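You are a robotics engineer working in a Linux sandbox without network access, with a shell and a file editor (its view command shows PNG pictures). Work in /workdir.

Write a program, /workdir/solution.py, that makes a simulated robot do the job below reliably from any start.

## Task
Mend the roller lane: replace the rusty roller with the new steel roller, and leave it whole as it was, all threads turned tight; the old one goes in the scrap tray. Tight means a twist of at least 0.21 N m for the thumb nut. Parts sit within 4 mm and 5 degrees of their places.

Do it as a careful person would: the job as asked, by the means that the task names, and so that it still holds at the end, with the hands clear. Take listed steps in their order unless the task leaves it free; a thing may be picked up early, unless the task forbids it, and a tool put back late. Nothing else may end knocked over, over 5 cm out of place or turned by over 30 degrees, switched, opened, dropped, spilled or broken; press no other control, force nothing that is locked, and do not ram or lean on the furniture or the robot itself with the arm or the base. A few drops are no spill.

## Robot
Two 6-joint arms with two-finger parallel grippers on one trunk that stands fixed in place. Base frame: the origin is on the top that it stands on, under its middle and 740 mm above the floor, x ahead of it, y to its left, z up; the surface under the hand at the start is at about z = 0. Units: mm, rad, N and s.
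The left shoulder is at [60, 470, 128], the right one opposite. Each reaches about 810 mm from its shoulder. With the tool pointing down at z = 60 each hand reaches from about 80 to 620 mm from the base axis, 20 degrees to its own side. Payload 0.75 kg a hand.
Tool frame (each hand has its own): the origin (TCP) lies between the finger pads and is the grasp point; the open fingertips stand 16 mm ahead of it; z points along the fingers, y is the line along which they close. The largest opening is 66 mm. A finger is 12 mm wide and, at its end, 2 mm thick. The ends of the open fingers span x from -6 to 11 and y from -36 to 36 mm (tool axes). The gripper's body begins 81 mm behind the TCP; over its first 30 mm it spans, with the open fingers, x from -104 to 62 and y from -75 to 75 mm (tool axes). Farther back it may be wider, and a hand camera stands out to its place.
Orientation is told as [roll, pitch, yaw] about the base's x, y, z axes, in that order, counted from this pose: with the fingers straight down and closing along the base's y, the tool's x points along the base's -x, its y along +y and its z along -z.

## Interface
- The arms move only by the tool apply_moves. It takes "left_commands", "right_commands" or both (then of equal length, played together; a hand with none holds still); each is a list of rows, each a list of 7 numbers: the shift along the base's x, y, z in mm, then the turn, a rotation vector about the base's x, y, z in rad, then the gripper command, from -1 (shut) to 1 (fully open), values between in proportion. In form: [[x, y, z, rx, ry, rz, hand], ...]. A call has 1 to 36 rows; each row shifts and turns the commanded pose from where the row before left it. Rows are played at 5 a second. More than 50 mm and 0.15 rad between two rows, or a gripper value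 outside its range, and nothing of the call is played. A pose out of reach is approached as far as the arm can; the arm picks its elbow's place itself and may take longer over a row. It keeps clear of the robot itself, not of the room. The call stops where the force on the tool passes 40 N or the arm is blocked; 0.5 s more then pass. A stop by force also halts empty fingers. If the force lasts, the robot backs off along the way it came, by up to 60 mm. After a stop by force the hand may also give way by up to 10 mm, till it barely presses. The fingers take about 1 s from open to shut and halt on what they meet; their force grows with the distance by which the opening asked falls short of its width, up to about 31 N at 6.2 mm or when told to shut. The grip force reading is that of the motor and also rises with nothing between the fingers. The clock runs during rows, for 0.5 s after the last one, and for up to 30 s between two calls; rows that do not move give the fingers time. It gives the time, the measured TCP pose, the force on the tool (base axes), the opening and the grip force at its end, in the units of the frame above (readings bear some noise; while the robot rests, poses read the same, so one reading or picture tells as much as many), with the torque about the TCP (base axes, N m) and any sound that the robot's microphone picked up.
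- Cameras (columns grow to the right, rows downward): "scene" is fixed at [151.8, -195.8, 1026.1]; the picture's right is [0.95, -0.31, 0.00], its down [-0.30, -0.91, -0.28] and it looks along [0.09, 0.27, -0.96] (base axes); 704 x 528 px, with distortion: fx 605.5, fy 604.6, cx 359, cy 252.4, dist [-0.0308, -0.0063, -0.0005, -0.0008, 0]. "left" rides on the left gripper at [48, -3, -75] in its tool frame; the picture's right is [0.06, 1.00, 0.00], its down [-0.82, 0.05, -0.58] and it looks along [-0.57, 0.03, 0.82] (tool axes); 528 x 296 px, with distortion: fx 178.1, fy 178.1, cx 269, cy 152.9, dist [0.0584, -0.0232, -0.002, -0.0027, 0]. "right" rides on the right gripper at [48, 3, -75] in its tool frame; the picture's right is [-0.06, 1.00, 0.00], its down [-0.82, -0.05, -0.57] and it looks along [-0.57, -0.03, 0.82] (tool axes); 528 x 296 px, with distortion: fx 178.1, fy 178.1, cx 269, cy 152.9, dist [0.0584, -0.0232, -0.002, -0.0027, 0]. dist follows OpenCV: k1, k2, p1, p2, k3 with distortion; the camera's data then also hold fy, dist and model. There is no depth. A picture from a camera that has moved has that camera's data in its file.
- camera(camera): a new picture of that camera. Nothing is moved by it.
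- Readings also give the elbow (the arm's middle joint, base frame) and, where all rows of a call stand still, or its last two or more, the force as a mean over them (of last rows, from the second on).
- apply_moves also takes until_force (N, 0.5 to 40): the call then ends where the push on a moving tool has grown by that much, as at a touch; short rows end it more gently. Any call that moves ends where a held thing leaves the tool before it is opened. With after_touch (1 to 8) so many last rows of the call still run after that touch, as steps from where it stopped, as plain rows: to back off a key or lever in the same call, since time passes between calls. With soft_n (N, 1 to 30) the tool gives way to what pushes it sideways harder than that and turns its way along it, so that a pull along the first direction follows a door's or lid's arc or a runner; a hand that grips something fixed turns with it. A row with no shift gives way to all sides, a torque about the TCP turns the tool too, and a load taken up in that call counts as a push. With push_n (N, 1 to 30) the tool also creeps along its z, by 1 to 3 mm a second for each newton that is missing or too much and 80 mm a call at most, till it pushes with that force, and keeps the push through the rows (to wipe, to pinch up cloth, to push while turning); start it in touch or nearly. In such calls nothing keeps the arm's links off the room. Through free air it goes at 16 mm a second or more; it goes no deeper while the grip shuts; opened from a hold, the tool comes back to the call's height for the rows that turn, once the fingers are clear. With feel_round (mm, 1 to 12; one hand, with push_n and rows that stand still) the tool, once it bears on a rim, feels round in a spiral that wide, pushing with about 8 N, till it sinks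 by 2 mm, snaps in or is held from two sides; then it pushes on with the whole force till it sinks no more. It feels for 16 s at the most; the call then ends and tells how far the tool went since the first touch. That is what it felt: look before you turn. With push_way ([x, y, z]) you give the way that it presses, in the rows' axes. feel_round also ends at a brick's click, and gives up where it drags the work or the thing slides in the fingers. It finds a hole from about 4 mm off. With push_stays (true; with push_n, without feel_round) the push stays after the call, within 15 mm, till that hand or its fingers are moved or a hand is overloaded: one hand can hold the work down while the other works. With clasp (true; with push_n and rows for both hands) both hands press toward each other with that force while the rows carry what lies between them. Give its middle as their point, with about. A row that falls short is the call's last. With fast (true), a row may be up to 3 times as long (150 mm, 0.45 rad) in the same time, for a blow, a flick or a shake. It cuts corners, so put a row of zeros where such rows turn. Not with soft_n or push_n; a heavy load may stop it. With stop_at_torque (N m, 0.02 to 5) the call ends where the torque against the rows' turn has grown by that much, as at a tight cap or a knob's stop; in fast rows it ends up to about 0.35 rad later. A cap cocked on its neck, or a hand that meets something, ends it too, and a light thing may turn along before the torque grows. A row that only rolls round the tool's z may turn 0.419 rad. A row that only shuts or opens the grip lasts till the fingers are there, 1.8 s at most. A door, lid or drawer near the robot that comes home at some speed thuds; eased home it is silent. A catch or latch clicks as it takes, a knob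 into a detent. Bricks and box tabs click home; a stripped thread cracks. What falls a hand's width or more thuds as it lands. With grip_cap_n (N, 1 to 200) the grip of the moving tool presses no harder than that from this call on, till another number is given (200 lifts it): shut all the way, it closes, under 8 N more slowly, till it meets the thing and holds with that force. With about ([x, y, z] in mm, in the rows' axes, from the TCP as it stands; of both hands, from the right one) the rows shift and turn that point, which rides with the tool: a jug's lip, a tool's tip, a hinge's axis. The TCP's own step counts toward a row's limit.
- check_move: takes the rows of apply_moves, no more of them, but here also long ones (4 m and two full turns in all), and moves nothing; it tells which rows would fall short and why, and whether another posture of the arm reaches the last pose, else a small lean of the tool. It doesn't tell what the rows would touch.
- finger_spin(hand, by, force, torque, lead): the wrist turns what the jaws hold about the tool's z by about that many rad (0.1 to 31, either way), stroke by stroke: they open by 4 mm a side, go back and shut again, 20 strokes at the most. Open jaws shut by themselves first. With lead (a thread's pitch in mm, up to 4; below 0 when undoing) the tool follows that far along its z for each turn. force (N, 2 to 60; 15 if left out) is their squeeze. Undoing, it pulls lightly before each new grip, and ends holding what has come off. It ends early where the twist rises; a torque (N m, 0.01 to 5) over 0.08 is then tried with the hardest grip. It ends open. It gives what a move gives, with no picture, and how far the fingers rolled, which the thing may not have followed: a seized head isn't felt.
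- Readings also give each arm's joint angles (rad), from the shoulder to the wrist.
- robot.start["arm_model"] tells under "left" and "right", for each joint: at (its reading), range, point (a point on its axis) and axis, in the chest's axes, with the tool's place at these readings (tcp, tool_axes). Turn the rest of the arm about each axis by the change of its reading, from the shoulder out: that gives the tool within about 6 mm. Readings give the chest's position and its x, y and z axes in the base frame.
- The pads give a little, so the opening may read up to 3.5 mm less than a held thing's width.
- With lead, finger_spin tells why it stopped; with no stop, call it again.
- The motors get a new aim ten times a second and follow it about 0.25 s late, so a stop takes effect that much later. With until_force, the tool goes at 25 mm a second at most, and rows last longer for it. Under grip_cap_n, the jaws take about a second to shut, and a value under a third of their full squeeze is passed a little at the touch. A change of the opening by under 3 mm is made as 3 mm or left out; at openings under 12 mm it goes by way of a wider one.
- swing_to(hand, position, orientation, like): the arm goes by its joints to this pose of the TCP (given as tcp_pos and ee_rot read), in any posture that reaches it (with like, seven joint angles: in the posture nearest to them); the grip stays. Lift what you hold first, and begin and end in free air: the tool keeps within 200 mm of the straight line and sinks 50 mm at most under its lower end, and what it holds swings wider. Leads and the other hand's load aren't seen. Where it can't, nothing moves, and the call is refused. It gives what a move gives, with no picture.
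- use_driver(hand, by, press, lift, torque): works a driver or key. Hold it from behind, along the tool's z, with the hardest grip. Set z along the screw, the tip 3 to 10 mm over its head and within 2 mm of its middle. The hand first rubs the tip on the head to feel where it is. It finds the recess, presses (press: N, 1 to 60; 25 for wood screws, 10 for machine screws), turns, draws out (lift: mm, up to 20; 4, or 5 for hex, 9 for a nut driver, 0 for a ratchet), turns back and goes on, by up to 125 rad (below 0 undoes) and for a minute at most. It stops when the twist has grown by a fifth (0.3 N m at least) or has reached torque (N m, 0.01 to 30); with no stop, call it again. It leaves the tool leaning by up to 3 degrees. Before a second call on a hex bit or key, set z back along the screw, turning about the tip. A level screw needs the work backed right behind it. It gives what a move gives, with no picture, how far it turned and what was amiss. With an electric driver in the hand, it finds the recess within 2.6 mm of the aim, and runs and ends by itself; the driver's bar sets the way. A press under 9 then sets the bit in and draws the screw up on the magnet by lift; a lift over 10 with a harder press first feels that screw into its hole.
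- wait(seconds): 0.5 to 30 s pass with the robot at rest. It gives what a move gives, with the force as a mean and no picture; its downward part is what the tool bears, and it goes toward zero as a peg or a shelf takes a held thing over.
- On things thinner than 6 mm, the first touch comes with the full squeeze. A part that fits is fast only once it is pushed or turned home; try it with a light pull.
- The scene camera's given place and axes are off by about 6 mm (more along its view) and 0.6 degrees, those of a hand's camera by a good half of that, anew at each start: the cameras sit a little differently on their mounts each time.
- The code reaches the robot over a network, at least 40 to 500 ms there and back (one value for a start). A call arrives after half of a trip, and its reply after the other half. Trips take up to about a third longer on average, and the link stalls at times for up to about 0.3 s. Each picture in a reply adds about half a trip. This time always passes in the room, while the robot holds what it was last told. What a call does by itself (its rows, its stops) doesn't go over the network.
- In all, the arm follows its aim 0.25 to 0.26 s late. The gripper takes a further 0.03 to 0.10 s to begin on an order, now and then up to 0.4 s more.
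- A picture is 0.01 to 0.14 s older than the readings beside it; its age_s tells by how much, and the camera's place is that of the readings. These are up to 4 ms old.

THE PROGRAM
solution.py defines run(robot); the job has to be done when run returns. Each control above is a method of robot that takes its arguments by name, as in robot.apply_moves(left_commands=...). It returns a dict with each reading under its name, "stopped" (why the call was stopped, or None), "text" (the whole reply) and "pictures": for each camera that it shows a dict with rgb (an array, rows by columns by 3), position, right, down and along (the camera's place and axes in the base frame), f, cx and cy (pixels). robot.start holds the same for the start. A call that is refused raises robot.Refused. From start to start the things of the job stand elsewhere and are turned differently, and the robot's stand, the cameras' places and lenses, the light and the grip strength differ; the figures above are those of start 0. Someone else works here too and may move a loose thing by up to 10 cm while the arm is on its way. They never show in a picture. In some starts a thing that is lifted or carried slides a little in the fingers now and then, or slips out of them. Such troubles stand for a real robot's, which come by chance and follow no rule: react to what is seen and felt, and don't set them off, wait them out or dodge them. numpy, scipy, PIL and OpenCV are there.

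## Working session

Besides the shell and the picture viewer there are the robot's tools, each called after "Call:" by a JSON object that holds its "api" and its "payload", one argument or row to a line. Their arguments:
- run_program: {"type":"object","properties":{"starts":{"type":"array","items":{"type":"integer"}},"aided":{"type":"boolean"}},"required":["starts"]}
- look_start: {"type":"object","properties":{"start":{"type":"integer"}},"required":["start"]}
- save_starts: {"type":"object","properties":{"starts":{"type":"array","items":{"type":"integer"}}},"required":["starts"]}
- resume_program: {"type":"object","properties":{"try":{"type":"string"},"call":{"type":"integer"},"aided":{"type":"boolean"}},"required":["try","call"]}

Start 0 reads:
t: 0.0
left_tcp_pos: [391.2, 307.2, 255.2]
left_ee_rot: [0.009, 0.019, 0.0]
left_force: [-0.2, 0.0, 0.0]
left_ft_torque: [0.03, -0.05, 0.0]
left_opening: 66.0
left_gripper_force: 0.0
left_joint angles: [0.457, 0.051, 0.0, 1.419, 0.0, 1.693, 0.456]
left_elbow: [127.0, 437.1, 424.9]
right_tcp_pos: [287.1, -19.3, 253.6]
right_ee_rot: [-0.017, 0.01, 0.009]
right_force: [-0.2, 0.1, 0.0]
right_ft_torque: [-0.01, 0.01, -0.02]
right_opening: 66.0
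right_gripper_force: 0.1
right_joint angles: [1.103, 0.726, 0.0, 0.358, 0.003, 2.079, 1.094]
right_elbow: [170.0, -253.0, 313.1]
chest position: [-0.1, -0.0, 127.9]
chest axes: [[1.0, -0.0002, 0.0], [0.0002, 1.0, 0.0], [0.0, 0.0, 1.0]]
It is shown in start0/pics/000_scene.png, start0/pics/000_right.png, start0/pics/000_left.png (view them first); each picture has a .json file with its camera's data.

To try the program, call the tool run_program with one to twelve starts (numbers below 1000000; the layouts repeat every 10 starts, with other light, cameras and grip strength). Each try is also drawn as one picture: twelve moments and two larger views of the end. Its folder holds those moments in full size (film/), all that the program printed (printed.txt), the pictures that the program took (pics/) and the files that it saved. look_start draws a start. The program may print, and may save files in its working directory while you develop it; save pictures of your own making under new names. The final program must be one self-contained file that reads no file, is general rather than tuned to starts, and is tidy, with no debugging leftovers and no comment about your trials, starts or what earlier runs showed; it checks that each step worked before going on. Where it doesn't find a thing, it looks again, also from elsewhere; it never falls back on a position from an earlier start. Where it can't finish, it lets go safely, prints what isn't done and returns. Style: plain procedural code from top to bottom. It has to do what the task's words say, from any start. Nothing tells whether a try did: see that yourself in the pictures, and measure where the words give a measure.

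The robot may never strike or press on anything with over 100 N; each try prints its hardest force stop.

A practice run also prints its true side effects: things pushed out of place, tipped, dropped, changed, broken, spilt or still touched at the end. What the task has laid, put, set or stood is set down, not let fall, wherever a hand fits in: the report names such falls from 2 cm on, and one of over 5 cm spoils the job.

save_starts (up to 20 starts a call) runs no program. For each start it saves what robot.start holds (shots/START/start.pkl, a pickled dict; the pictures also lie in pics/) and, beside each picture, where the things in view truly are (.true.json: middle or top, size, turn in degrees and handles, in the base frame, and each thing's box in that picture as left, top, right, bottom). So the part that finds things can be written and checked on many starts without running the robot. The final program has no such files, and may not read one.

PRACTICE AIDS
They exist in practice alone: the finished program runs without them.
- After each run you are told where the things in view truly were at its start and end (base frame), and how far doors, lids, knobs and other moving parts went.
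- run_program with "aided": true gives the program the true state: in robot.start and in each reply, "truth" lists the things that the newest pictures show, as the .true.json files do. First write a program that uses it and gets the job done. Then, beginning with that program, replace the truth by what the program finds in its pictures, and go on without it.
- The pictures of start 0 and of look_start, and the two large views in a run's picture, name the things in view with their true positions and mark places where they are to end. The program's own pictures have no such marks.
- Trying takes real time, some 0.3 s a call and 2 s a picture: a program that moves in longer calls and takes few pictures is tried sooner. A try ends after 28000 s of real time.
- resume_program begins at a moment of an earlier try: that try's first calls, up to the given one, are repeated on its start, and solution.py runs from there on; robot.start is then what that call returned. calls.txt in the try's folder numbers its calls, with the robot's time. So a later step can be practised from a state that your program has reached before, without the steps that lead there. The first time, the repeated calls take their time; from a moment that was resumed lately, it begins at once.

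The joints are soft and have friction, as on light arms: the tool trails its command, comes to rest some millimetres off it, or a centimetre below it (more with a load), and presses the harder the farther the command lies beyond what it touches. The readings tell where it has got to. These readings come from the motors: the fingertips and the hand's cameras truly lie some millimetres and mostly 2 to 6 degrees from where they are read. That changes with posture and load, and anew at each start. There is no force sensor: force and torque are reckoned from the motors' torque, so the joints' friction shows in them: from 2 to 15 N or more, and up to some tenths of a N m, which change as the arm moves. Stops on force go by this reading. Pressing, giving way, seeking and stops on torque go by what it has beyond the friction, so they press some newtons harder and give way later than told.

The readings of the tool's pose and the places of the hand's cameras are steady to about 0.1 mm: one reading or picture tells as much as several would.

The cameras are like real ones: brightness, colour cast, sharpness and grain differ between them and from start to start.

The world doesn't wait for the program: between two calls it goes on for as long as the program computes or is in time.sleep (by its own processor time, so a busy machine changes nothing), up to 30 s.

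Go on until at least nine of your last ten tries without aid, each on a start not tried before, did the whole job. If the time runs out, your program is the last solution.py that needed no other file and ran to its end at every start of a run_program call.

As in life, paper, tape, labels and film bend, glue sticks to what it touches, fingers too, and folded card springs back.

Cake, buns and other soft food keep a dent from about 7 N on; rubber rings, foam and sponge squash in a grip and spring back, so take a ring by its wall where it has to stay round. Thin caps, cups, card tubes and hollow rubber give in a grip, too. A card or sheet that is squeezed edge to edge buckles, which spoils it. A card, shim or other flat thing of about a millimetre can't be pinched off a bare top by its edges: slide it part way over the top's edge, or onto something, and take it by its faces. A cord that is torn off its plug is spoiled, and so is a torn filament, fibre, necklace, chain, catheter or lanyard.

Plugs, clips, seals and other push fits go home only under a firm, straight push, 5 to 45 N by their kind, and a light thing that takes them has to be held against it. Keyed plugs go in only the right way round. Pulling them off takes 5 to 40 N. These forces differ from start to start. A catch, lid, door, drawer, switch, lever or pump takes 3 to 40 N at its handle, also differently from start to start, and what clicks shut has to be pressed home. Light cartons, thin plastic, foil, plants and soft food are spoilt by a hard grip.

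```bash
cd /workdir; ls -laR . | head -50; cat start0/pics/*.json; nproc; free -g; python3 -c "import cv2, numpy, scipy; print(cv2.__version__, numpy.__version__, scipy.__version__)"
```

```text
.:
total 16
drwxr-xr-x  4 agent agent 4096 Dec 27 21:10 .
drwxr-xr-x 22 root  root  4096 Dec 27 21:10 ..
drwxr-xr-x  2 agent agent 4096 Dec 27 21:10 pics
drwxr-xr-x  3 agent agent 4096 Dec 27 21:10 start0

./pics:
total 8
drwxr-xr-x 2 agent agent 4096 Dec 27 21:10 .
drwxr-xr-x 4 agent agent 4096 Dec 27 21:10 ..

./start0:
total 12
drwxr-xr-x 3 agent agent 4096 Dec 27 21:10 .
drwxr-xr-x 4 agent agent 4096 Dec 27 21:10 ..
drwxr-xr-x 2 agent agent 4096 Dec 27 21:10 pics

./start0/pics:
total 928
drwxr-xr-x 2 agent agent   4096 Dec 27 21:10 .
drwxr-xr-x 3 agent agent   4096 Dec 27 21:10 ..
-rw-r--r-- 1 agent agent    274 Jan  1  1970 000_left.json
-rw-r--r-- 1 agent agent 178850 Jan  1  1970 000_left.png
-rw-r--r-- 1 agent agent    275 Jan  1  1970 000_right.json
-rw-r--r-- 1 agent agent 257014 Jan  1  1970 000_right.png
-rw-r--r-- 1 agent agent    277 Jan  1  1970 000_scene.json
-rw-r--r-- 1 agent agent 490989 Jan  1  1970 000_scene.png
{"position": [344.3, 304.1, 330.4], "right": [-0.0577, 0.9983, 0.0099], "down": [0.8277, 0.0423, 0.5597], "along": [0.5583, 0.0405, -0.8286], "f": 178.1, "cx": 269.0, "cy": 152.9, "fy": 178.1, "dist": [0.0584, -0.0232, -0.002, -0.0027, 0], "model": "radial", "age_s": 0.052}{"position": [239.5, -14.9, 328.9], "right": [0.0513, 0.9985, -0.0189], "down": [0.8235, -0.0315, 0.5664], "along": [0.5649, -0.0446, -0.8239], "f": 178.1, "cx": 269.0, "cy": 152.9, "fy": 178.1, "dist": [0.0584, -0.0232, -0.002, -0.0027, 0], "model": "radial", "age_s": 0.05}{"position": [151.8, -195.8, 1026.1], "right": [0.9512, -0.3085, 0.0], "down": [-0.2958, -0.912, -0.2841], "along":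 [0.0877, 0.2703, -0.9588], "f": 605.5, "cx": 359.0, "cy": 252.4, "fy": 604.6, "dist": [-0.0308, -0.0063, -0.0005, -0.0008, 0], "model": "radial", "age_s": 0.087}2
               total        used        free      shared  buff/cache   available
Mem:               3           0           3           0           0           3
Swap:              0           0           0
4.12.0 2.3.5 1.16.1
```

View /workdir/start0/pics/000_scene.png

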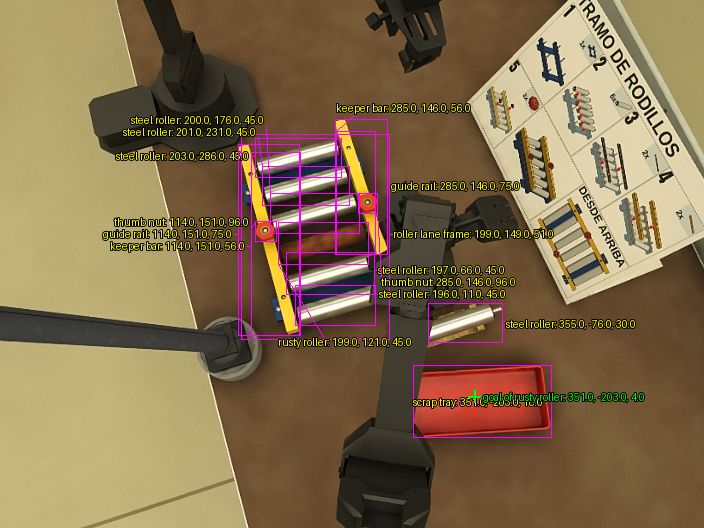

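View /workdir/start0/pics/000_right.png

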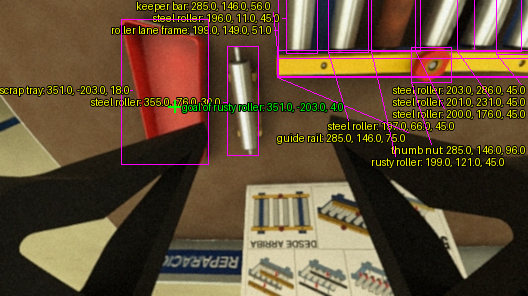

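View /workdir/start0/pics/000_left.png

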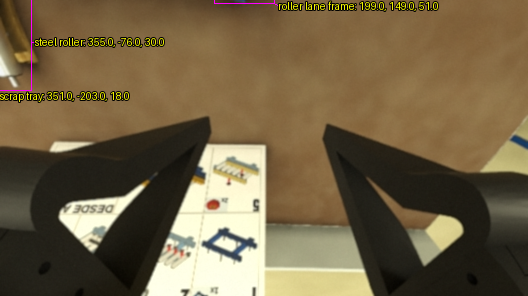

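Call:
{"api": "save_starts", "payload": {
  "starts": [0,1,2,3,4,5,6,7,8,9,10,11,12,13,14,15,16,17,18,19]
}}

```text
shots/0: start.pkl, pics/000_scene.true.json, pics/000_right.true.json, pics/000_left.true.json
shots/1: start.pkl, pics/000_scene.true.json, pics/000_right.true.json, pics/000_left.true.json
shots/2: start.pkl, pics/000_scene.true.json, pics/000_right.true.json, pics/000_left.true.json
shots/3: start.pkl, pics/000_scene.true.json, pics/000_right.true.json, pics/000_left.true.json
shots/4: start.pkl, pics/000_scene.true.json, pics/000_right.true.json, pics/000_left.true.json
shots/5: start.pkl, pics/000_scene.true.json, pics/000_right.true.json, pics/000_left.true.json
shots/6: start.pkl, pics/000_scene.true.json, pics/000_right.true.json, pics/000_left.true.json
shots/7: start.pkl, pics/000_scene.true.json, pics/000_right.true.json, pics/000_left.true.json
shots/8: start.pkl, pics/000_scene.true.json, pics/000_right.true.json, pics/000_left.true.json
shots/9: start.pkl, pics/000_scene.true.json, pics/000_right.true.json, pics/000_left.true.json
shots/10: start.pkl, pics/000_scene.true.json, pics/000_right.true.json, pics/000_left.true.json
shots/11: start.pkl, pics/000_scene.true.json, pics/000_right.true.json, pics/000_left.true.json
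shots/12: start.pkl, pics/000_scene.true.json, pics/000_right.true.json, pics/000_left.true.json
shots/13: start.pkl, pics/000_scene.true.json, pics/000_right.true.json, pics/000_left.true.json
shots/14: start.pkl, pics/000_scene.true.json, pics/000_right.true.json, pics/000_left.true.json
shots/15: start.pkl, pics/000_scene.true.json, pics/000_right.true.json, pics/000_left.true.json
shots/16: start.pkl, pics/000_scene.true.json, pics/000_right.true.json, pics/000_left.true.json
shots/17: start.pkl, pics/000_scene.true.json, pics/000_right.true.json, pics/000_left.true.json
shots/18: start.pkl, pics/000_scene.true.json, pics/000_right.true.json, pics/000_left.true.json
shots/19: start.pkl, pics/000_scene.true.json, pics/000_right.true.json, pics/000_left.true.json
```

Call:
{"api": "look_start", "payload": {
  "start": 1
}}

```text
t: 0.0
left_tcp_pos: [349.0, 454.7, 332.1]
left_ee_rot: [0.002, 0.017, -0.002]
left_force: [-0.1, -0.2, 0.5]
left_ft_torque: [-0.03, 0.03, -0.02]
left_opening: 66.0
left_gripper_force: 0.0
left_joint angles: [0.054, -0.166, 0.0, 1.403, -0.002, 1.923, 0.051]
left_elbow: [68.7, 469.0, 433.9]
right_tcp_pos: [300.5, -469.8, 323.7]
right_ee_rot: [-0.002, 0.017, 0.0]
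right_force: [0.7, -0.3, 0.1]
right_ft_torque: [0.02, 0.01, -0.01]
right_opening: 66.0
right_gripper_force: 0.1
right_joint angles: [0.002, -0.332, 0.0, 1.59, -0.002, 1.902, 0.0]
right_elbow: [17.9, -469.9, 431.1]
chest position: [0.1, 0.2, 128.1]
chest axes: [[1.0, 0.0, 0.0], [0.0, 1.0, 0.0], [0.0, 0.0, 1.0]]
pictures: runs/002_start1/pics/000_scene.png, runs/002_start1/pics/000_right.png, runs/002_start1/pics/000_left.png
```

```bash
cd /workdir; ls -R shots/0 runs; cat shots/0/pics/000_scene.true.json; python3 -c "
import pickle
d=pickle.load(open('shots/0/start.pkl','rb'))
for k,v in d.items():
    if k=='pictures':
        for c,p in v.items(): print(c,{a:(b if a!='rgb' else b.shape) for a,b in p.items()})
    else: print(k,':',v)
"
```

```text
runs:
002_start1

runs/002_start1:
pics

runs/002_start1/pics:
000_left.json
000_left.png
000_right.json
000_right.png
000_scene.json
000_scene.png

shots/0:
pics
start.pkl

shots/0/pics:
000_left.json
000_left.png
000_left.true.json
000_right.json
000_right.png
000_right.true.json
000_scene.json
000_scene.png
000_scene.true.json
{"time_s": 0.0, "things": [{"name": "roller lane frame", "centre": [199.0, 149.0, 51.0], "size": [330.0, 221.0, 102.0], "yaw": -91.0, "tilt": 0, "foot_top_z": [0.0, 102.0], "box": [241, 134, 389, 339]}, {"name": "steel roller", "centre": [203.0, 286.0, 45.0], "size": [32.0, 32.0, 184.0], "yaw": -91.0, "tilt": 90, "foot_top_z": [29.0, 61.0], "box": [255, 138, 341, 177]}, {"name": "steel roller", "centre": [201.0, 231.0, 45.0], "size": [32.0, 32.0, 184.0], "yaw": -91.0, "tilt": 90, "foot_top_z": [29.0, 61.0], "box": [262, 166, 349, 205]}, {"name": "steel roller", "centre": [200.0, 176.0, 45.0], "size": [32.0, 32.0, 184.0], "yaw": -91.0, "tilt": 90, "foot_top_z": [29.0, 61.0], "box": [270, 193, 359, 233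]}, {"name": "steel roller", "centre": [355.0, -76.0, 30.0], "size": [32.0, 32.0, 184.0], "yaw": -90.0, "tilt": 90, "foot_top_z": [13.0, 47.0], "box": [428, 303, 502, 342]}, {"name": "steel roller", "centre": [197.0, 66.0, 45.0], "size": [32.0, 32.0, 184.0], "yaw": -91.0, "tilt": 90, "foot_top_z": [29.0, 61.0], "box": [286, 252, 374, 294]}, {"name": "steel roller", "centre": [196.0, 11.0, 45.0], "size": [32.0, 32.0, 184.0], "yaw": -91.0, "tilt": 90, "foot_top_z": [29.0, 61.0], "box": [295, 285, 375, 325]}, {"name": "keeper bar", "centre": [114.0, 151.0, 56.0], "size": [330.0, 18.0, 12.0], "yaw": -91.0, "tilt": 0, "foot_top_z": [50.0, 62.0], "box": [251, 152, 300, 335]}, {"name": "guide rail", "centre": [114.0, 151.0, 75.0], "size": [330.0, 18.0, 26.0], "yaw": -91.0, "tilt": 0, "foot_top_z": [62.0, 88.0], "box": [238, 144, 299, 335]}, {"name": "keeper bar", "centre": [285.0, 146.0, 56.0], "size": [330.0, 18.0, 12.0], "yaw": -91.0, "tilt": 0, "foot_top_z": [50.0, 62.0], "box": [336, 131, 375, 254]}, {"name": "guide rail", "centre": [285.0, 146.0, 75.0], "size": [330.0, 18.0, 26.0], "yaw": -91.0, "tilt": 0, "foot_top_z": [62.0, 88.0], "box": [335, 119, 387, 254]}, {"name": "thumb nut", "centre": [114.0, 151.0, 96.0], "size": [31.0, 31.0, 16.0], "yaw": -91.0, "tilt": 0, "foot_top_z": [88.0, 104.0], "box": [255, 221, 276, 241]}, {"name": "thumb nut", "centre": [285.0, 146.0, 96.0], "size": [31.0, 31.0, 16.0], "yaw": -91.0, "tilt": 0, "foot_top_z": [88.0, 104.0], "box": [358, 193, 377, 213]}, {"name": "rusty roller", "centre": [199.0, 121.0, 45.0], "size": [32.0, 32.0, 184.0], "yaw": -91.0, "tilt": 90, "foot_top_z": [29.0, 61.0], "box": [278, 222, 368, 264]}, {"name": "scrap tray", "top": [351.0, -203.0, 4.0], "size": [88.0, 218.0], "yaw": -105.0}, {"name": "scrap tray", "centre":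 [351.0, -203.0, 18.0], "size": [100.0, 230.0, 35.0], "yaw": -105.0, "tilt": 0, "foot_top_z": [0.0, 35.0], "box": [413, 365, 551, 437]}]}stopped : None
text : t: 0.0
left_tcp_pos: [391.2, 307.2, 255.2]
left_ee_rot: [0.009, 0.019, 0.0]
left_force: [-0.2, 0.0, 0.0]
left_ft_torque: [0.03, -0.05, 0.0]
left_opening: 66.0
left_gripper_force: 0.0
left_joint angles: [0.457, 0.051, 0.0, 1.419, 0.0, 1.693, 0.456]
left_elbow: [127.0, 437.1, 424.9]
right_tcp_pos: [287.1, -19.3, 253.6]
right_ee_rot: [-0.017, 0.01, 0.009]
right_force: [-0.2, 0.1, 0.0]
right_ft_torque: [-0.01, 0.01, -0.02]
right_opening: 66.0
right_gripper_force: 0.1
right_joint angles: [1.103, 0.726, 0.0, 0.358, 0.003, 2.079, 1.094]
right_elbow: [170.0, -253.0, 313.1]
chest position: [-0.1, -0.0, 127.9]
chest axes: [[1.0, -0.0002, 0.0], [0.0002, 1.0, 0.0], [0.0, 0.0, 1.0]]
t : 0.0
left_tcp_pos : [391.2, 307.2, 255.2]
left_ee_rot : [0.009, 0.019, 0.0]
left_force : [-0.2, 0.0, 0.0]
left_ft_torque : [0.03, -0.05, 0.0]
left_opening : 66.0
left_gripper_force : 0.0
left_joint angles : [0.457, 0.051, 0.0, 1.419, 0.0, 1.693, 0.456]
left_elbow : [127.0, 437.1, 424.9]
right_tcp_pos : [287.1, -19.3, 253.6]
right_ee_rot : [-0.017, 0.01, 0.009]
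right_force : [-0.2, 0.1, 0.0]
right_ft_torque : [-0.01, 0.01, -0.02]
right_opening : 66.0
right_gripper_force : 0.1
right_joint angles : [1.103, 0.726, 0.0, 0.358, 0.003, 2.079, 1.094]
right_elbow : [170.0, -253.0, 313.1]
chest position : [-0.1, -0.0, 127.9]
chest axes : [[1.0, -0.0002, 0.0], [0.0002, 1.0, 0.0], [0.0, 0.0, 1.0]]
scene {'position': array([ 151.8, -195.8, 1026.1]), 'right': array([ 0.9512, -0.3085,  0.    ]), 'down': array([-0.2958, -0.912 , -0.2841]), 'along': array([ 0.0877,  0.2703, -0.9588]), 'f': 605.5, 'cx': 359.0, 'cy': 252.4, 'fy': 604.6, 'dist': array([-0.0308, -0.0063, -0.0005, -0.0008,  0.    ]), 'model': 'radial', 'age_s': 0.087, 'rgb': (528, 704, 3)}
right {'position': array([239.5, -14.9, 328.9]), 'right': array([ 0.0513,  0.9985, -0.0189]), 'down': array([ 0.8235, -0.0315,  0.5664]), 'along': array([ 0.5649, -0.0446, -0.8239]), 'f': 178.1, 'cx': 269.0, 'cy': 152.9, 'fy': 178.1, 'dist': array([ 0.0584, -0.0232, -0.002 , -0.0027,  0.    ]), 'model': 'radial', 'age_s': 0.05, 'rgb': (296, 528, 3)}
left {'position': array([344.3, 304.1, 330.4]), 'right': array([-0.0577,  0.9983,  0.0099]), 'down': array([0.8277, 0.0423, 0.5597]), 'along': array([ 0.5583,  0.0405, -0.8286]), 'f': 178.1, 'cx': 269.0, 'cy': 152.9, 'fy': 178.1, 'dist': array([ 0.0584, -0.0232, -0.002 , -0.0027,  0.    ]), 'model': 'radial', 'age_s': 0.052, 'rgb': (296, 528, 3)}
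arm_model : {'left': {'at': [0.45658, 0.05149, 0.00017, 1.41825, 0.00035, 1.69349, 0.45518], 'range': [[-3.05433, 3.05433], [-1.81514, 1.22173], [0.0, 0.0], [0.03491, 3.10669], [-3.05433, 3.05433], [-1.8326, 2.19911], [-3.05433, 3.05433]], 'point': [[60.0, 470.0, -48.0], [60.0, 470.0, 0.0], [60.0, 470.0, 0.0], [127.2, 437.0, 296.6], [305.8, 349.3, 316.8], [395.1, 305.4, 326.9], [393.1, 306.4, 222.1]], 'axis': [[0.0, 0.0, -1.0], [0.4408, 0.8976, 0.0], [0.0, 0.0, 0.0], [0.4408, 0.8976, 0.0], [-0.893, 0.4386, -0.1009], [0.4409, 0.8976, -0.0003], [0.0195, -0.0093, 0.9998]], 'slides': [False, False, False, False, False, False, False], 'tcp': [391.3, 307.3, 127.2], 'tool_axes': [[-0.9998, 0.0004, 0.0187], [0.0006, 1.0, 0.0093], [-0.0187, 0.0093, -0.9998]]}, 'right': {'at': [1.10322, 0.72571, 0.0, 0.35849, 0.00297, 2.07834, 1.09415], 'range': [[-3.05433, 3.05433], [-1.81514, 1.22173], [0.0, 0.0], [0.03491, 3.10669], [-3.05433, 3.05433], [-1.8326, 2.19911], [-3.05433, 3.05433]], 'point': [[60.0, -470.0, -48.0], [60.0, -470.0, 0.0], [60.0, -470.0, 0.0], [169.8, -252.5, 184.9], [249.5, -94.7, 278.4], [289.3, -15.8, 325.2], [288.1, -17.6, 220.5]], 'axis': [[0.0, 0.0, 1.0], [-0.8927, 0.4506, 0.0], [0.0, 0.0, 0.0], [-0.8927, 0.4506, 0.0], [0.3984, 0.7891, 0.4676], [-0.8933, 0.4494, 0.0027], [-0.0118, -0.0175, -0.9998]], 'slides': [False, False, False, False, False, False, False], 'tcp': [287.0, -19.3, 125.5], 'tool_axes': [[-0.9999, -0.0097, 0.0112], [-0.0099, 0.9998, -0.0174], [-0.011, -0.0175, -0.9998]]}}
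```

View /workdir/runs/002_start1/pics/000_scene.png

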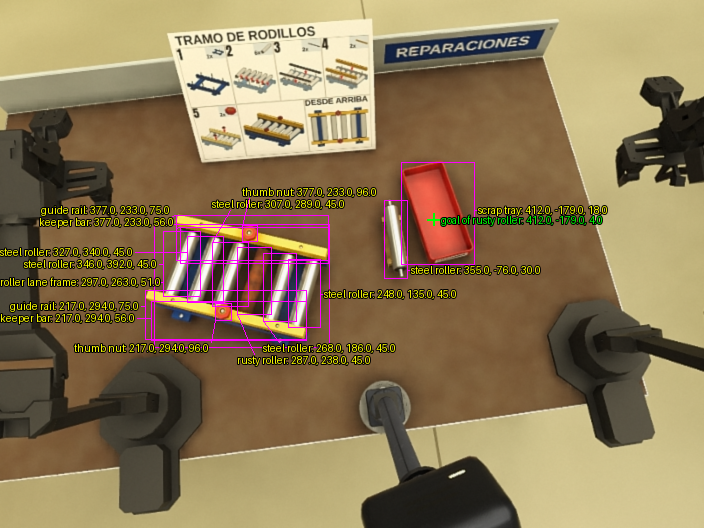

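```bash
cd /workdir; mkdir -p dev; cat > dev/ov.py <<'E'
import pickle, json, numpy as np, cv2
ims=[]
for s in range(20):
    d=pickle.load(open(f'shots/{s}/start.pkl','rb'))
    P=d['pictures']['scene']
    print('---',s,'cam',P['position'],P['along'],P['f'],P['rgb'].shape, 'L',d['left_tcp_pos'],'R',d['right_tcp_pos'], d['arm_model']['left']['point'][1], d['chest position'])
    T={}
    for c in ['scene','left','right']:
        for t in json.load(open(f'shots/{s}/pics/000_{c}.true.json'))['things']:
            if 'centre' in t: T[(t['name'],tuple(t['centre']))]=t
    for (n,c),t in T.items():
        if n in('roller lane frame','rusty roller','scrap tray','thumb nut') or (n=='steel roller' and c[2]<40): print('   ',n,c,t['size'],t['yaw'])
    ims.append(P['rgb'][:,:,::-1])
for k in range(0,20,4):
    a=[cv2.resize(i,(704,528)) for i in ims[k:k+4]]
    cv2.imwrite(f'dev/ov{k}.png',np.vstack([np.hstack(a[:2]),np.hstack(a[2:])]))
E
python3 dev/ov.py
```

```text
--- 0 cam [ 151.8 -195.8 1026.1] [ 0.0877  0.2703 -0.9588] 605.5 (528, 704, 3) L [391.2, 307.2, 255.2] R [287.1, -19.3, 253.6] [60.0, 470.0, 0.0] [-0.1, -0.0, 127.9]
    roller lane frame (199.0, 149.0, 51.0) [330.0, 221.0, 102.0] -91.0
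    steel roller (355.0, -76.0, 30.0) [32.0, 32.0, 184.0] -90.0
    thumb nut (114.0, 151.0, 96.0) [31.0, 31.0, 16.0] -91.0
    thumb nut (285.0, 146.0, 96.0) [31.0, 31.0, 16.0] -91.0
    rusty roller (199.0, 121.0, 45.0) [32.0, 32.0, 184.0] -91.0
    scrap tray (351.0, -203.0, 18.0) [100.0, 230.0, 35.0] -105.0
--- 1 cam [ -40.8   52.4 1081.4] [ 0.3443 -0.0452 -0.9378] 512.2 (528, 704, 3) L [349.0, 454.7, 332.1] R [300.5, -469.8, 323.7] [60.0, 470.0, 0.0] [0.1, 0.2, 128.1]
    roller lane frame (297.0, 263.0, 51.0) [330.0, 221.0, 102.0] -111.0
    steel roller (355.0, -76.0, 30.0) [32.0, 32.0, 184.0] -90.0
    thumb nut (217.0, 294.0, 96.0) [31.0, 31.0, 16.0] -111.0
    thumb nut (377.0, 233.0, 96.0) [31.0, 31.0, 16.0] -111.0
    rusty roller (287.0, 238.0, 45.0) [32.0, 32.0, 184.0] -111.0
    scrap tray (412.0, -179.0, 18.0) [100.0, 230.0, 35.0] -83.0
--- 2 cam [  78.2  101.4 1066.3] [ 0.2492 -0.0682 -0.9661] 683.4 (528, 704, 3) L [314.9, 275.6, 255.8] R [300.6, -469.5, 324.5] [60.0, 470.0, 0.0] [0.0, -0.1, 128.0]
    roller lane frame (335.0, 227.0, 51.0) [330.0, 221.0, 102.0] -95.0
    steel roller (355.0, -76.0, 30.0) [32.0, 32.0, 184.0] -90.0
    thumb nut (250.0, 234.0, 96.0) [31.0, 31.0, 16.0] -95.0
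    thumb nut (420.0, 220.0, 96.0) [31.0, 31.0, 16.0] -95.0
    rusty roller (333.0, 200.0, 45.0) [32.0, 32.0, 184.0] -95.0
--- 3 cam [-268.1 -765.7 1101. ] [ 0.4279  0.5757 -0.6968] 710.2 (528, 704, 3) L [288.7, 303.3, 322.5] R [300.3, -470.3, 324.1] [60.0, 470.0, 0.0] [0.1, 0.0, 128.1]
    roller lane frame (275.0, 218.0, 51.0) [330.0, 221.0, 102.0] -77.0
    steel roller (255.0, -76.0, 30.0) [32.0, 32.0, 184.0] -90.0
    thumb nut (192.0, 199.0, 96.0) [31.0, 31.0, 16.0] -77.0
    thumb nut (359.0, 237.0, 96.0) [31.0, 31.0, 16.0] -77.0
    rusty roller (281.0, 191.0, 45.0) [32.0, 32.0, 184.0] -77.0
    scrap tray (223.0, -178.0, 18.0) [100.0, 230.0, 35.0] -95.0
--- 4 cam [ -12.6 -157.2 1062.2] [ 0.3215  0.0848 -0.9431] 570.7 (528, 704, 3) L [376.5, 363.2, 291.1] R [300.5, -469.4, 324.4] [60.0, 470.0, 0.0] [-0.0, 0.0, 128.1]
    roller lane frame (232.0, 165.0, 51.0) [330.0, 221.0, 102.0] -66.0
    steel roller (255.0, -76.0, 30.0) [32.0, 32.0, 184.0] -90.0
    thumb nut (153.0, 130.0, 96.0) [31.0, 31.0, 16.0] -66.0
    thumb nut (310.0, 199.0, 96.0) [31.0, 31.0, 16.0] -66.0
    rusty roller (243.0, 139.0, 45.0) [32.0, 32.0, 184.0] -66.0
--- 5 cam [ -57.2   38.2 1082.6] [ 0.2846 -0.0695 -0.9561] 593.0 (528, 704, 3) L [319.0, 371.0, 256.4] R [300.1, -470.3, 323.8] [60.0, 470.0, 0.0] [0.0, 0.1, 128.1]
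    roller lane frame (295.0, 213.0, 51.0) [330.0, 221.0, 102.0] -74.0
    steel roller (255.0, -76.0, 30.0) [32.0, 32.0, 184.0] -90.0
    thumb nut (213.0, 190.0, 96.0) [31.0, 31.0, 16.0] -74.0
    thumb nut (377.0, 237.0, 96.0) [31.0, 31.0, 16.0] -74.0
    rusty roller (303.0, 187.0, 45.0) [32.0, 32.0, 184.0] -74.0
--- 6 cam [ -67.8 -436.   949.7] [ 0.3546  0.5265 -0.7727] 710.2 (528, 704, 3) L [267.8, 322.3, 361.8] R [300.4, -469.6, 323.9] [60.0, 470.0, 0.0] [-0.0, -0.0, 128.1]
    roller lane frame (280.0, 237.0, 51.0) [330.0, 221.0, 102.0] -100.0
    steel roller (355.0, -76.0, 30.0) [32.0, 32.0, 184.0] -90.0
    thumb nut (195.0, 252.0, 96.0) [31.0, 31.0, 16.0] -100.0
    thumb nut (364.0, 222.0, 96.0) [31.0, 31.0, 16.0] -100.0
    rusty roller (275.0, 210.0, 45.0) [32.0, 32.0, 184.0] -100.0
    scrap tray (423.0, -192.0, 18.0) [100.0, 230.0, 35.0] -94.0
--- 7 cam [ -37.7  -28.7 1120.2] [ 0.2905 -0.031  -0.9564] 600.0 (528, 704, 3) L [368.2, 364.8, 256.2] R [300.1, -469.8, 324.3] [60.0, 470.0, 0.0] [0.0, 0.1, 128.0]
    roller lane frame (234.0, 192.0, 51.0) [330.0, 221.0, 102.0] -89.0
    steel roller (355.0, -76.0, 30.0) [32.0, 32.0, 184.0] -90.0
    thumb nut (149.0, 191.0, 96.0) [31.0, 31.0, 16.0] -89.0
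    thumb nut (320.0, 194.0, 96.0) [31.0, 31.0, 16.0] -89.0
    rusty roller (235.0, 165.0, 45.0) [32.0, 32.0, 184.0] -89.0
--- 8 cam [  12.4 -115.5 1094.1] [ 0.2711  0.0622 -0.9605] 552.6 (528, 704, 3) L [302.7, 428.7, 257.0] R [300.5, -469.9, 324.4] [60.0, 470.0, 0.0] [-0.1, -0.2, 128.2]
    roller lane frame (287.0, 287.0, 51.0) [330.0, 221.0, 102.0] -94.0
    steel roller (255.0, -76.0, 30.0) [32.0, 32.0, 184.0] -90.0
    thumb nut (201.0, 292.0, 96.0) [31.0, 31.0, 16.0] -94.0
    thumb nut (372.0, 281.0, 96.0) [31.0, 31.0, 16.0] -94.0
    rusty roller (285.0, 259.0, 45.0) [32.0, 32.0, 184.0] -94.0
    scrap tray (277.0, -169.0, 18.0) [100.0, 230.0, 35.0] -86.0
--- 9 cam [-313.7 1230.3 1324.8] [ 0.3374 -0.6237 -0.7051] 710.2 (528, 704, 3) L [275.7, 346.7, 302.5] R [300.2, -470.7, 324.1] [60.0, 470.0, 0.0] [0.1, -0.2, 128.1]
    roller lane frame (397.0, 387.0, 51.0) [330.0, 221.0, 102.0] -121.0
    steel roller (355.0, -76.0, 30.0) [32.0, 32.0, 184.0] -90.0
    thumb nut (324.0, 431.0, 96.0) [31.0, 31.0, 16.0] -121.0
    thumb nut (471.0, 344.0, 96.0) [31.0, 31.0, 16.0] -121.0
    rusty roller (383.0, 364.0, 45.0) [32.0, 32.0, 184.0] -121.0
    scrap tray (277.0, -182.0, 18.0) [100.0, 230.0, 35.0] 103.0
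--- 10 cam [  -2.1  205.  1000.6] [ 0.266  -0.1655 -0.9497] 588.1 (528, 704, 3) L [268.2, 232.1, 328.0] R [284.5, -42.6, 254.0] [60.0, 470.0, 0.0] [0.0, -0.2, 127.9]
    roller lane frame (199.0, 149.0, 51.0) [330.0, 221.0, 102.0] -91.0
    steel roller (355.0, -76.0, 30.0) [32.0, 32.0, 184.0] -90.0
    thumb nut (114.0, 151.0, 96.0) [31.0, 31.0, 16.0] -91.0
    thumb nut (285.0, 146.0, 96.0) [31.0, 31.0, 16.0] -91.0
    rusty roller (199.0, 121.0, 45.0) [32.0, 32.0, 184.0] -91.0
    scrap tray (351.0, -203.0, 18.0) [100.0, 230.0, 35.0] -105.0
--- 11 cam [ 117.2  -47.9 1132.7] [ 0.203   0.1674 -0.9648] 642.3 (528, 704, 3) L [354.0, 456.4, 256.1] R [300.4, -469.8, 324.0] [60.0, 470.0, 0.0] [-0.0, 0.0, 128.2]
    roller lane frame (297.0, 263.0, 51.0) [330.0, 221.0, 102.0] -111.0
    steel roller (355.0, -76.0, 30.0) [32.0, 32.0, 184.0] -90.0
    thumb nut (217.0, 294.0, 96.0) [31.0, 31.0, 16.0] -111.0
    thumb nut (377.0, 233.0, 96.0) [31.0, 31.0, 16.0] -111.0
    rusty roller (287.0, 238.0, 45.0) [32.0, 32.0, 184.0] -111.0
    scrap tray (412.0, -179.0, 18.0) [100.0, 230.0, 35.0] -83.0
--- 12 cam [   7.2 -580.5  853.9] [ 0.341   0.6041 -0.7202] 600.9 (528, 704, 3) L [313.7, 277.4, 312.9] R [300.5, -469.3, 324.6] [60.0, 470.0, 0.0] [0.1, 0.2, 127.9]
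    roller lane frame (335.0, 227.0, 51.0) [330.0, 221.0, 102.0] -95.0
    steel roller (355.0, -76.0, 30.0) [32.0, 32.0, 184.0] -90.0
    thumb nut (250.0, 234.0, 96.0) [31.0, 31.0, 16.0] -95.0
    thumb nut (420.0, 220.0, 96.0) [31.0, 31.0, 16.0] -95.0
    rusty roller (333.0, 200.0, 45.0) [32.0, 32.0, 184.0] -95.0
--- 13 cam [   7.9   50.  1081. ] [ 0.2255 -0.049  -0.973 ] 528.5 (528, 704, 3) L [276.9, 404.3, 290.5] R [300.2, -470.2, 324.0] [60.0, 470.0, 0.0] [0.0, -0.0, 128.0]
    roller lane frame (275.0, 218.0, 51.0) [330.0, 221.0, 102.0] -77.0
    steel roller (255.0, -76.0, 30.0) [32.0, 32.0, 184.0] -90.0
    thumb nut (192.0, 199.0, 96.0) [31.0, 31.0, 16.0] -77.0
    thumb nut (359.0, 237.0, 96.0) [31.0, 31.0, 16.0] -77.0
    rusty roller (281.0, 191.0, 45.0) [32.0, 32.0, 184.0] -77.0
    scrap tray (223.0, -178.0, 18.0) [100.0, 230.0, 35.0] -95.0
--- 14 cam [-210.4  519.3  739.1] [ 0.5231 -0.5139 -0.6799] 536.2 (528, 704, 3) L [350.4, 293.3, 255.3] R [300.5, -469.6, 324.3] [60.0, 470.0, 0.0] [0.1, -0.1, 127.9]
    roller lane frame (232.0, 165.0, 51.0) [330.0, 221.0, 102.0] -66.0
    steel roller (255.0, -76.0, 30.0) [32.0, 32.0, 184.0] -90.0
    thumb nut (153.0, 130.0, 96.0) [31.0, 31.0, 16.0] -66.0
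    thumb nut (310.0, 199.0, 96.0) [31.0, 31.0, 16.0] -66.0
    rusty roller (243.0, 139.0, 45.0) [32.0, 32.0, 184.0] -66.0
--- 15 cam [ -96.6   86.4 1100.7] [ 0.3329 -0.0507 -0.9416] 516.6 (528, 704, 3) L [337.2, 462.6, 324.6] R [300.1, -470.2, 324.0] [60.0, 470.0, 0.0] [-0.0, 0.0, 128.0]
    roller lane frame (295.0, 213.0, 51.0) [330.0, 221.0, 102.0] -74.0
    steel roller (255.0, -76.0, 30.0) [32.0, 32.0, 184.0] -90.0
    thumb nut (213.0, 190.0, 96.0) [31.0, 31.0, 16.0] -74.0
    thumb nut (377.0, 237.0, 96.0) [31.0, 31.0, 16.0] -74.0
    rusty roller (303.0, 187.0, 45.0) [32.0, 32.0, 184.0] -74.0
    scrap tray (146.0, -214.0, 18.0) [100.0, 230.0, 35.0] -73.0
--- 16 cam [ -55.9  -23.  1060.1] [ 0.329  -0.0368 -0.9436] 571.0 (528, 704, 3) L [351.2, 347.5, 297.8] R [300.4, -469.7, 324.1] [60.0, 470.0, 0.0] [0.1, 0.1, 128.1]
    roller lane frame (280.0, 237.0, 51.0) [330.0, 221.0, 102.0] -100.0
    steel roller (355.0, -76.0, 30.0) [32.0, 32.0, 184.0] -90.0
    thumb nut (195.0, 252.0, 96.0) [31.0, 31.0, 16.0] -100.0
    thumb nut (364.0, 222.0, 96.0) [31.0, 31.0, 16.0] -100.0
    rusty roller (275.0, 210.0, 45.0) [32.0, 32.0, 184.0] -100.0
--- 17 cam [  77.    10.6 1127.6] [ 0.1685 -0.0194 -0.9855] 527.2 (528, 704, 3) L [322.6, 424.6, 303.6] R [300.3, -469.9, 324.4] [60.0, 470.0, 0.0] [0.0, -0.0, 128.0]
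    roller lane frame (234.0, 192.0, 51.0) [330.0, 221.0, 102.0] -89.0
    steel roller (355.0, -76.0, 30.0) [32.0, 32.0, 184.0] -90.0
    thumb nut (149.0, 191.0, 96.0) [31.0, 31.0, 16.0] -89.0
    thumb nut (320.0, 194.0, 96.0) [31.0, 31.0, 16.0] -89.0
    rusty roller (235.0, 165.0, 45.0) [32.0, 32.0, 184.0] -89.0
    scrap tray (342.0, -186.0, 18.0) [100.0, 230.0, 35.0] -85.0
--- 18 cam [  29.  -116.3 1098. ] [ 0.2535  0.0626 -0.9653] 553.7 (528, 704, 3) L [256.7, 331.6, 367.7] R [300.6, -470.0, 324.3] [60.0, 470.0, 0.0] [-0.0, 0.1, 128.0]
    roller lane frame (287.0, 287.0, 51.0) [330.0, 221.0, 102.0] -94.0
    steel roller (255.0, -76.0, 30.0) [32.0, 32.0, 184.0] -90.0
    thumb nut (201.0, 292.0, 96.0) [31.0, 31.0, 16.0] -94.0
    thumb nut (372.0, 281.0, 96.0) [31.0, 31.0, 16.0] -94.0
    rusty roller (285.0, 259.0, 45.0) [32.0, 32.0, 184.0] -94.0
    scrap tray (277.0, -169.0, 18.0) [100.0, 230.0, 35.0] -86.0
--- 19 cam [  81.4  -50.4 1159.8] [ 0.224   0.0473 -0.9734] 522.2 (528, 704, 3) L [323.8, 378.0, 311.8] R [300.3, -470.4, 323.8] [60.0, 470.0, 0.0] [-0.1, 0.0, 128.0]
    roller lane frame (397.0, 387.0, 51.0) [330.0, 221.0, 102.0] -121.0
    steel roller (355.0, -76.0, 30.0) [32.0, 32.0, 184.0] -90.0
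    thumb nut (324.0, 431.0, 96.0) [31.0, 31.0, 16.0] -121.0
    thumb nut (471.0, 344.0, 96.0) [31.0, 31.0, 16.0] -121.0
    rusty roller (383.0, 364.0, 45.0) [32.0, 32.0, 184.0] -121.0
    scrap tray (277.0, -182.0, 18.0) [100.0, 230.0, 35.0] 103.0
```

View /workdir/dev/ov0.png

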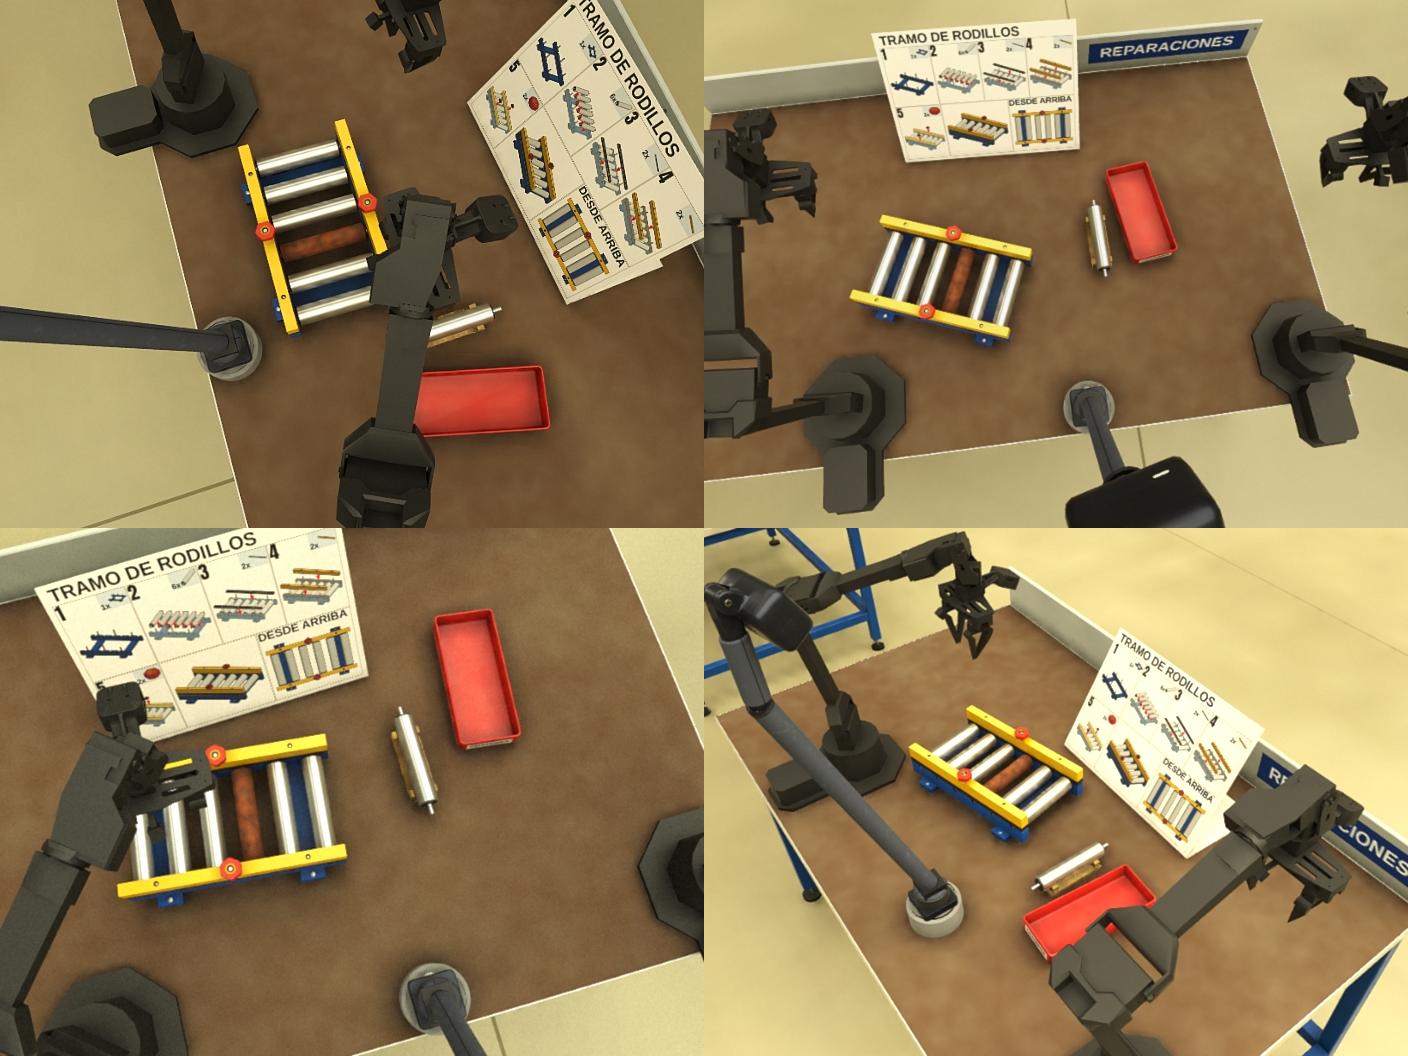

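View /workdir/dev/ov4.png

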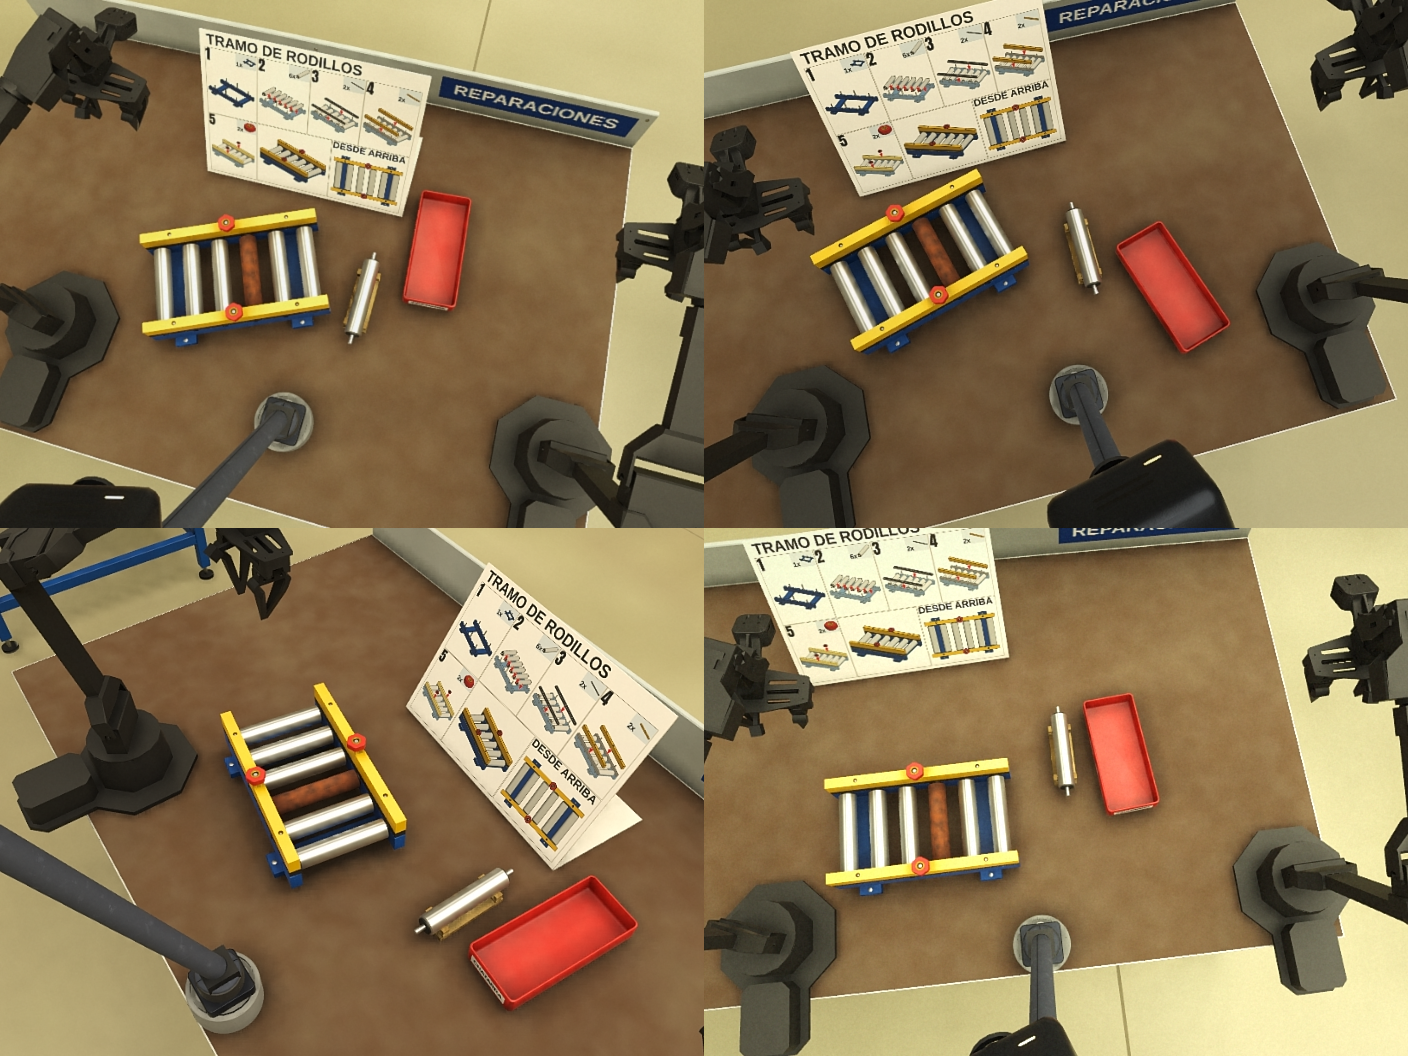

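View /workdir/dev/ov8.png

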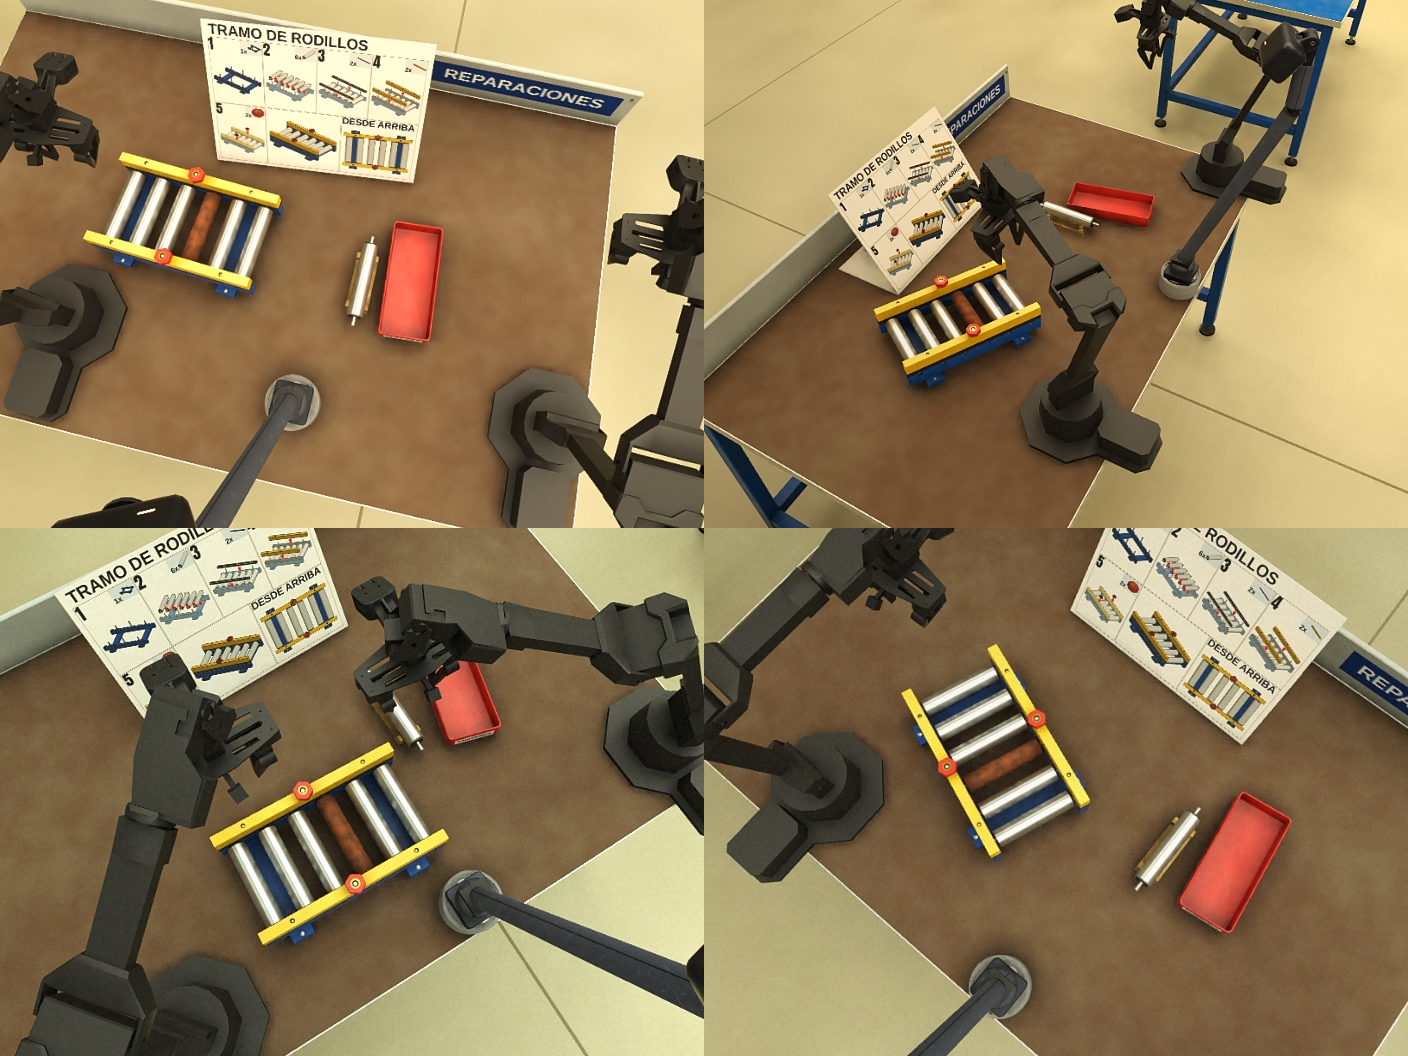

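```bash
cd /workdir; cat > dev/z.py <<'E'
import cv2, sys, numpy as np
a=cv2.imread('shots/2/pics/000_scene.png')[0:210,30:380]
b=cv2.imread('shots/6/pics/000_scene.png')[140:370,200:430]
c=cv2.imread('shots/3/pics/000_scene.png')[165:325,195:395]
a=cv2.resize(a,None,fx=4,fy=4,interpolation=cv2.INTER_CUBIC)
b=cv2.resize(b,(640,640),interpolation=cv2.INTER_CUBIC)
c=cv2.resize(c,(760,640),interpolation=cv2.INTER_CUBIC)
cv2.imwrite('dev/z.png',np.vstack([a,np.hstack([b,c])]))
E
python3 dev/z.py
```

```text
(no output)
```

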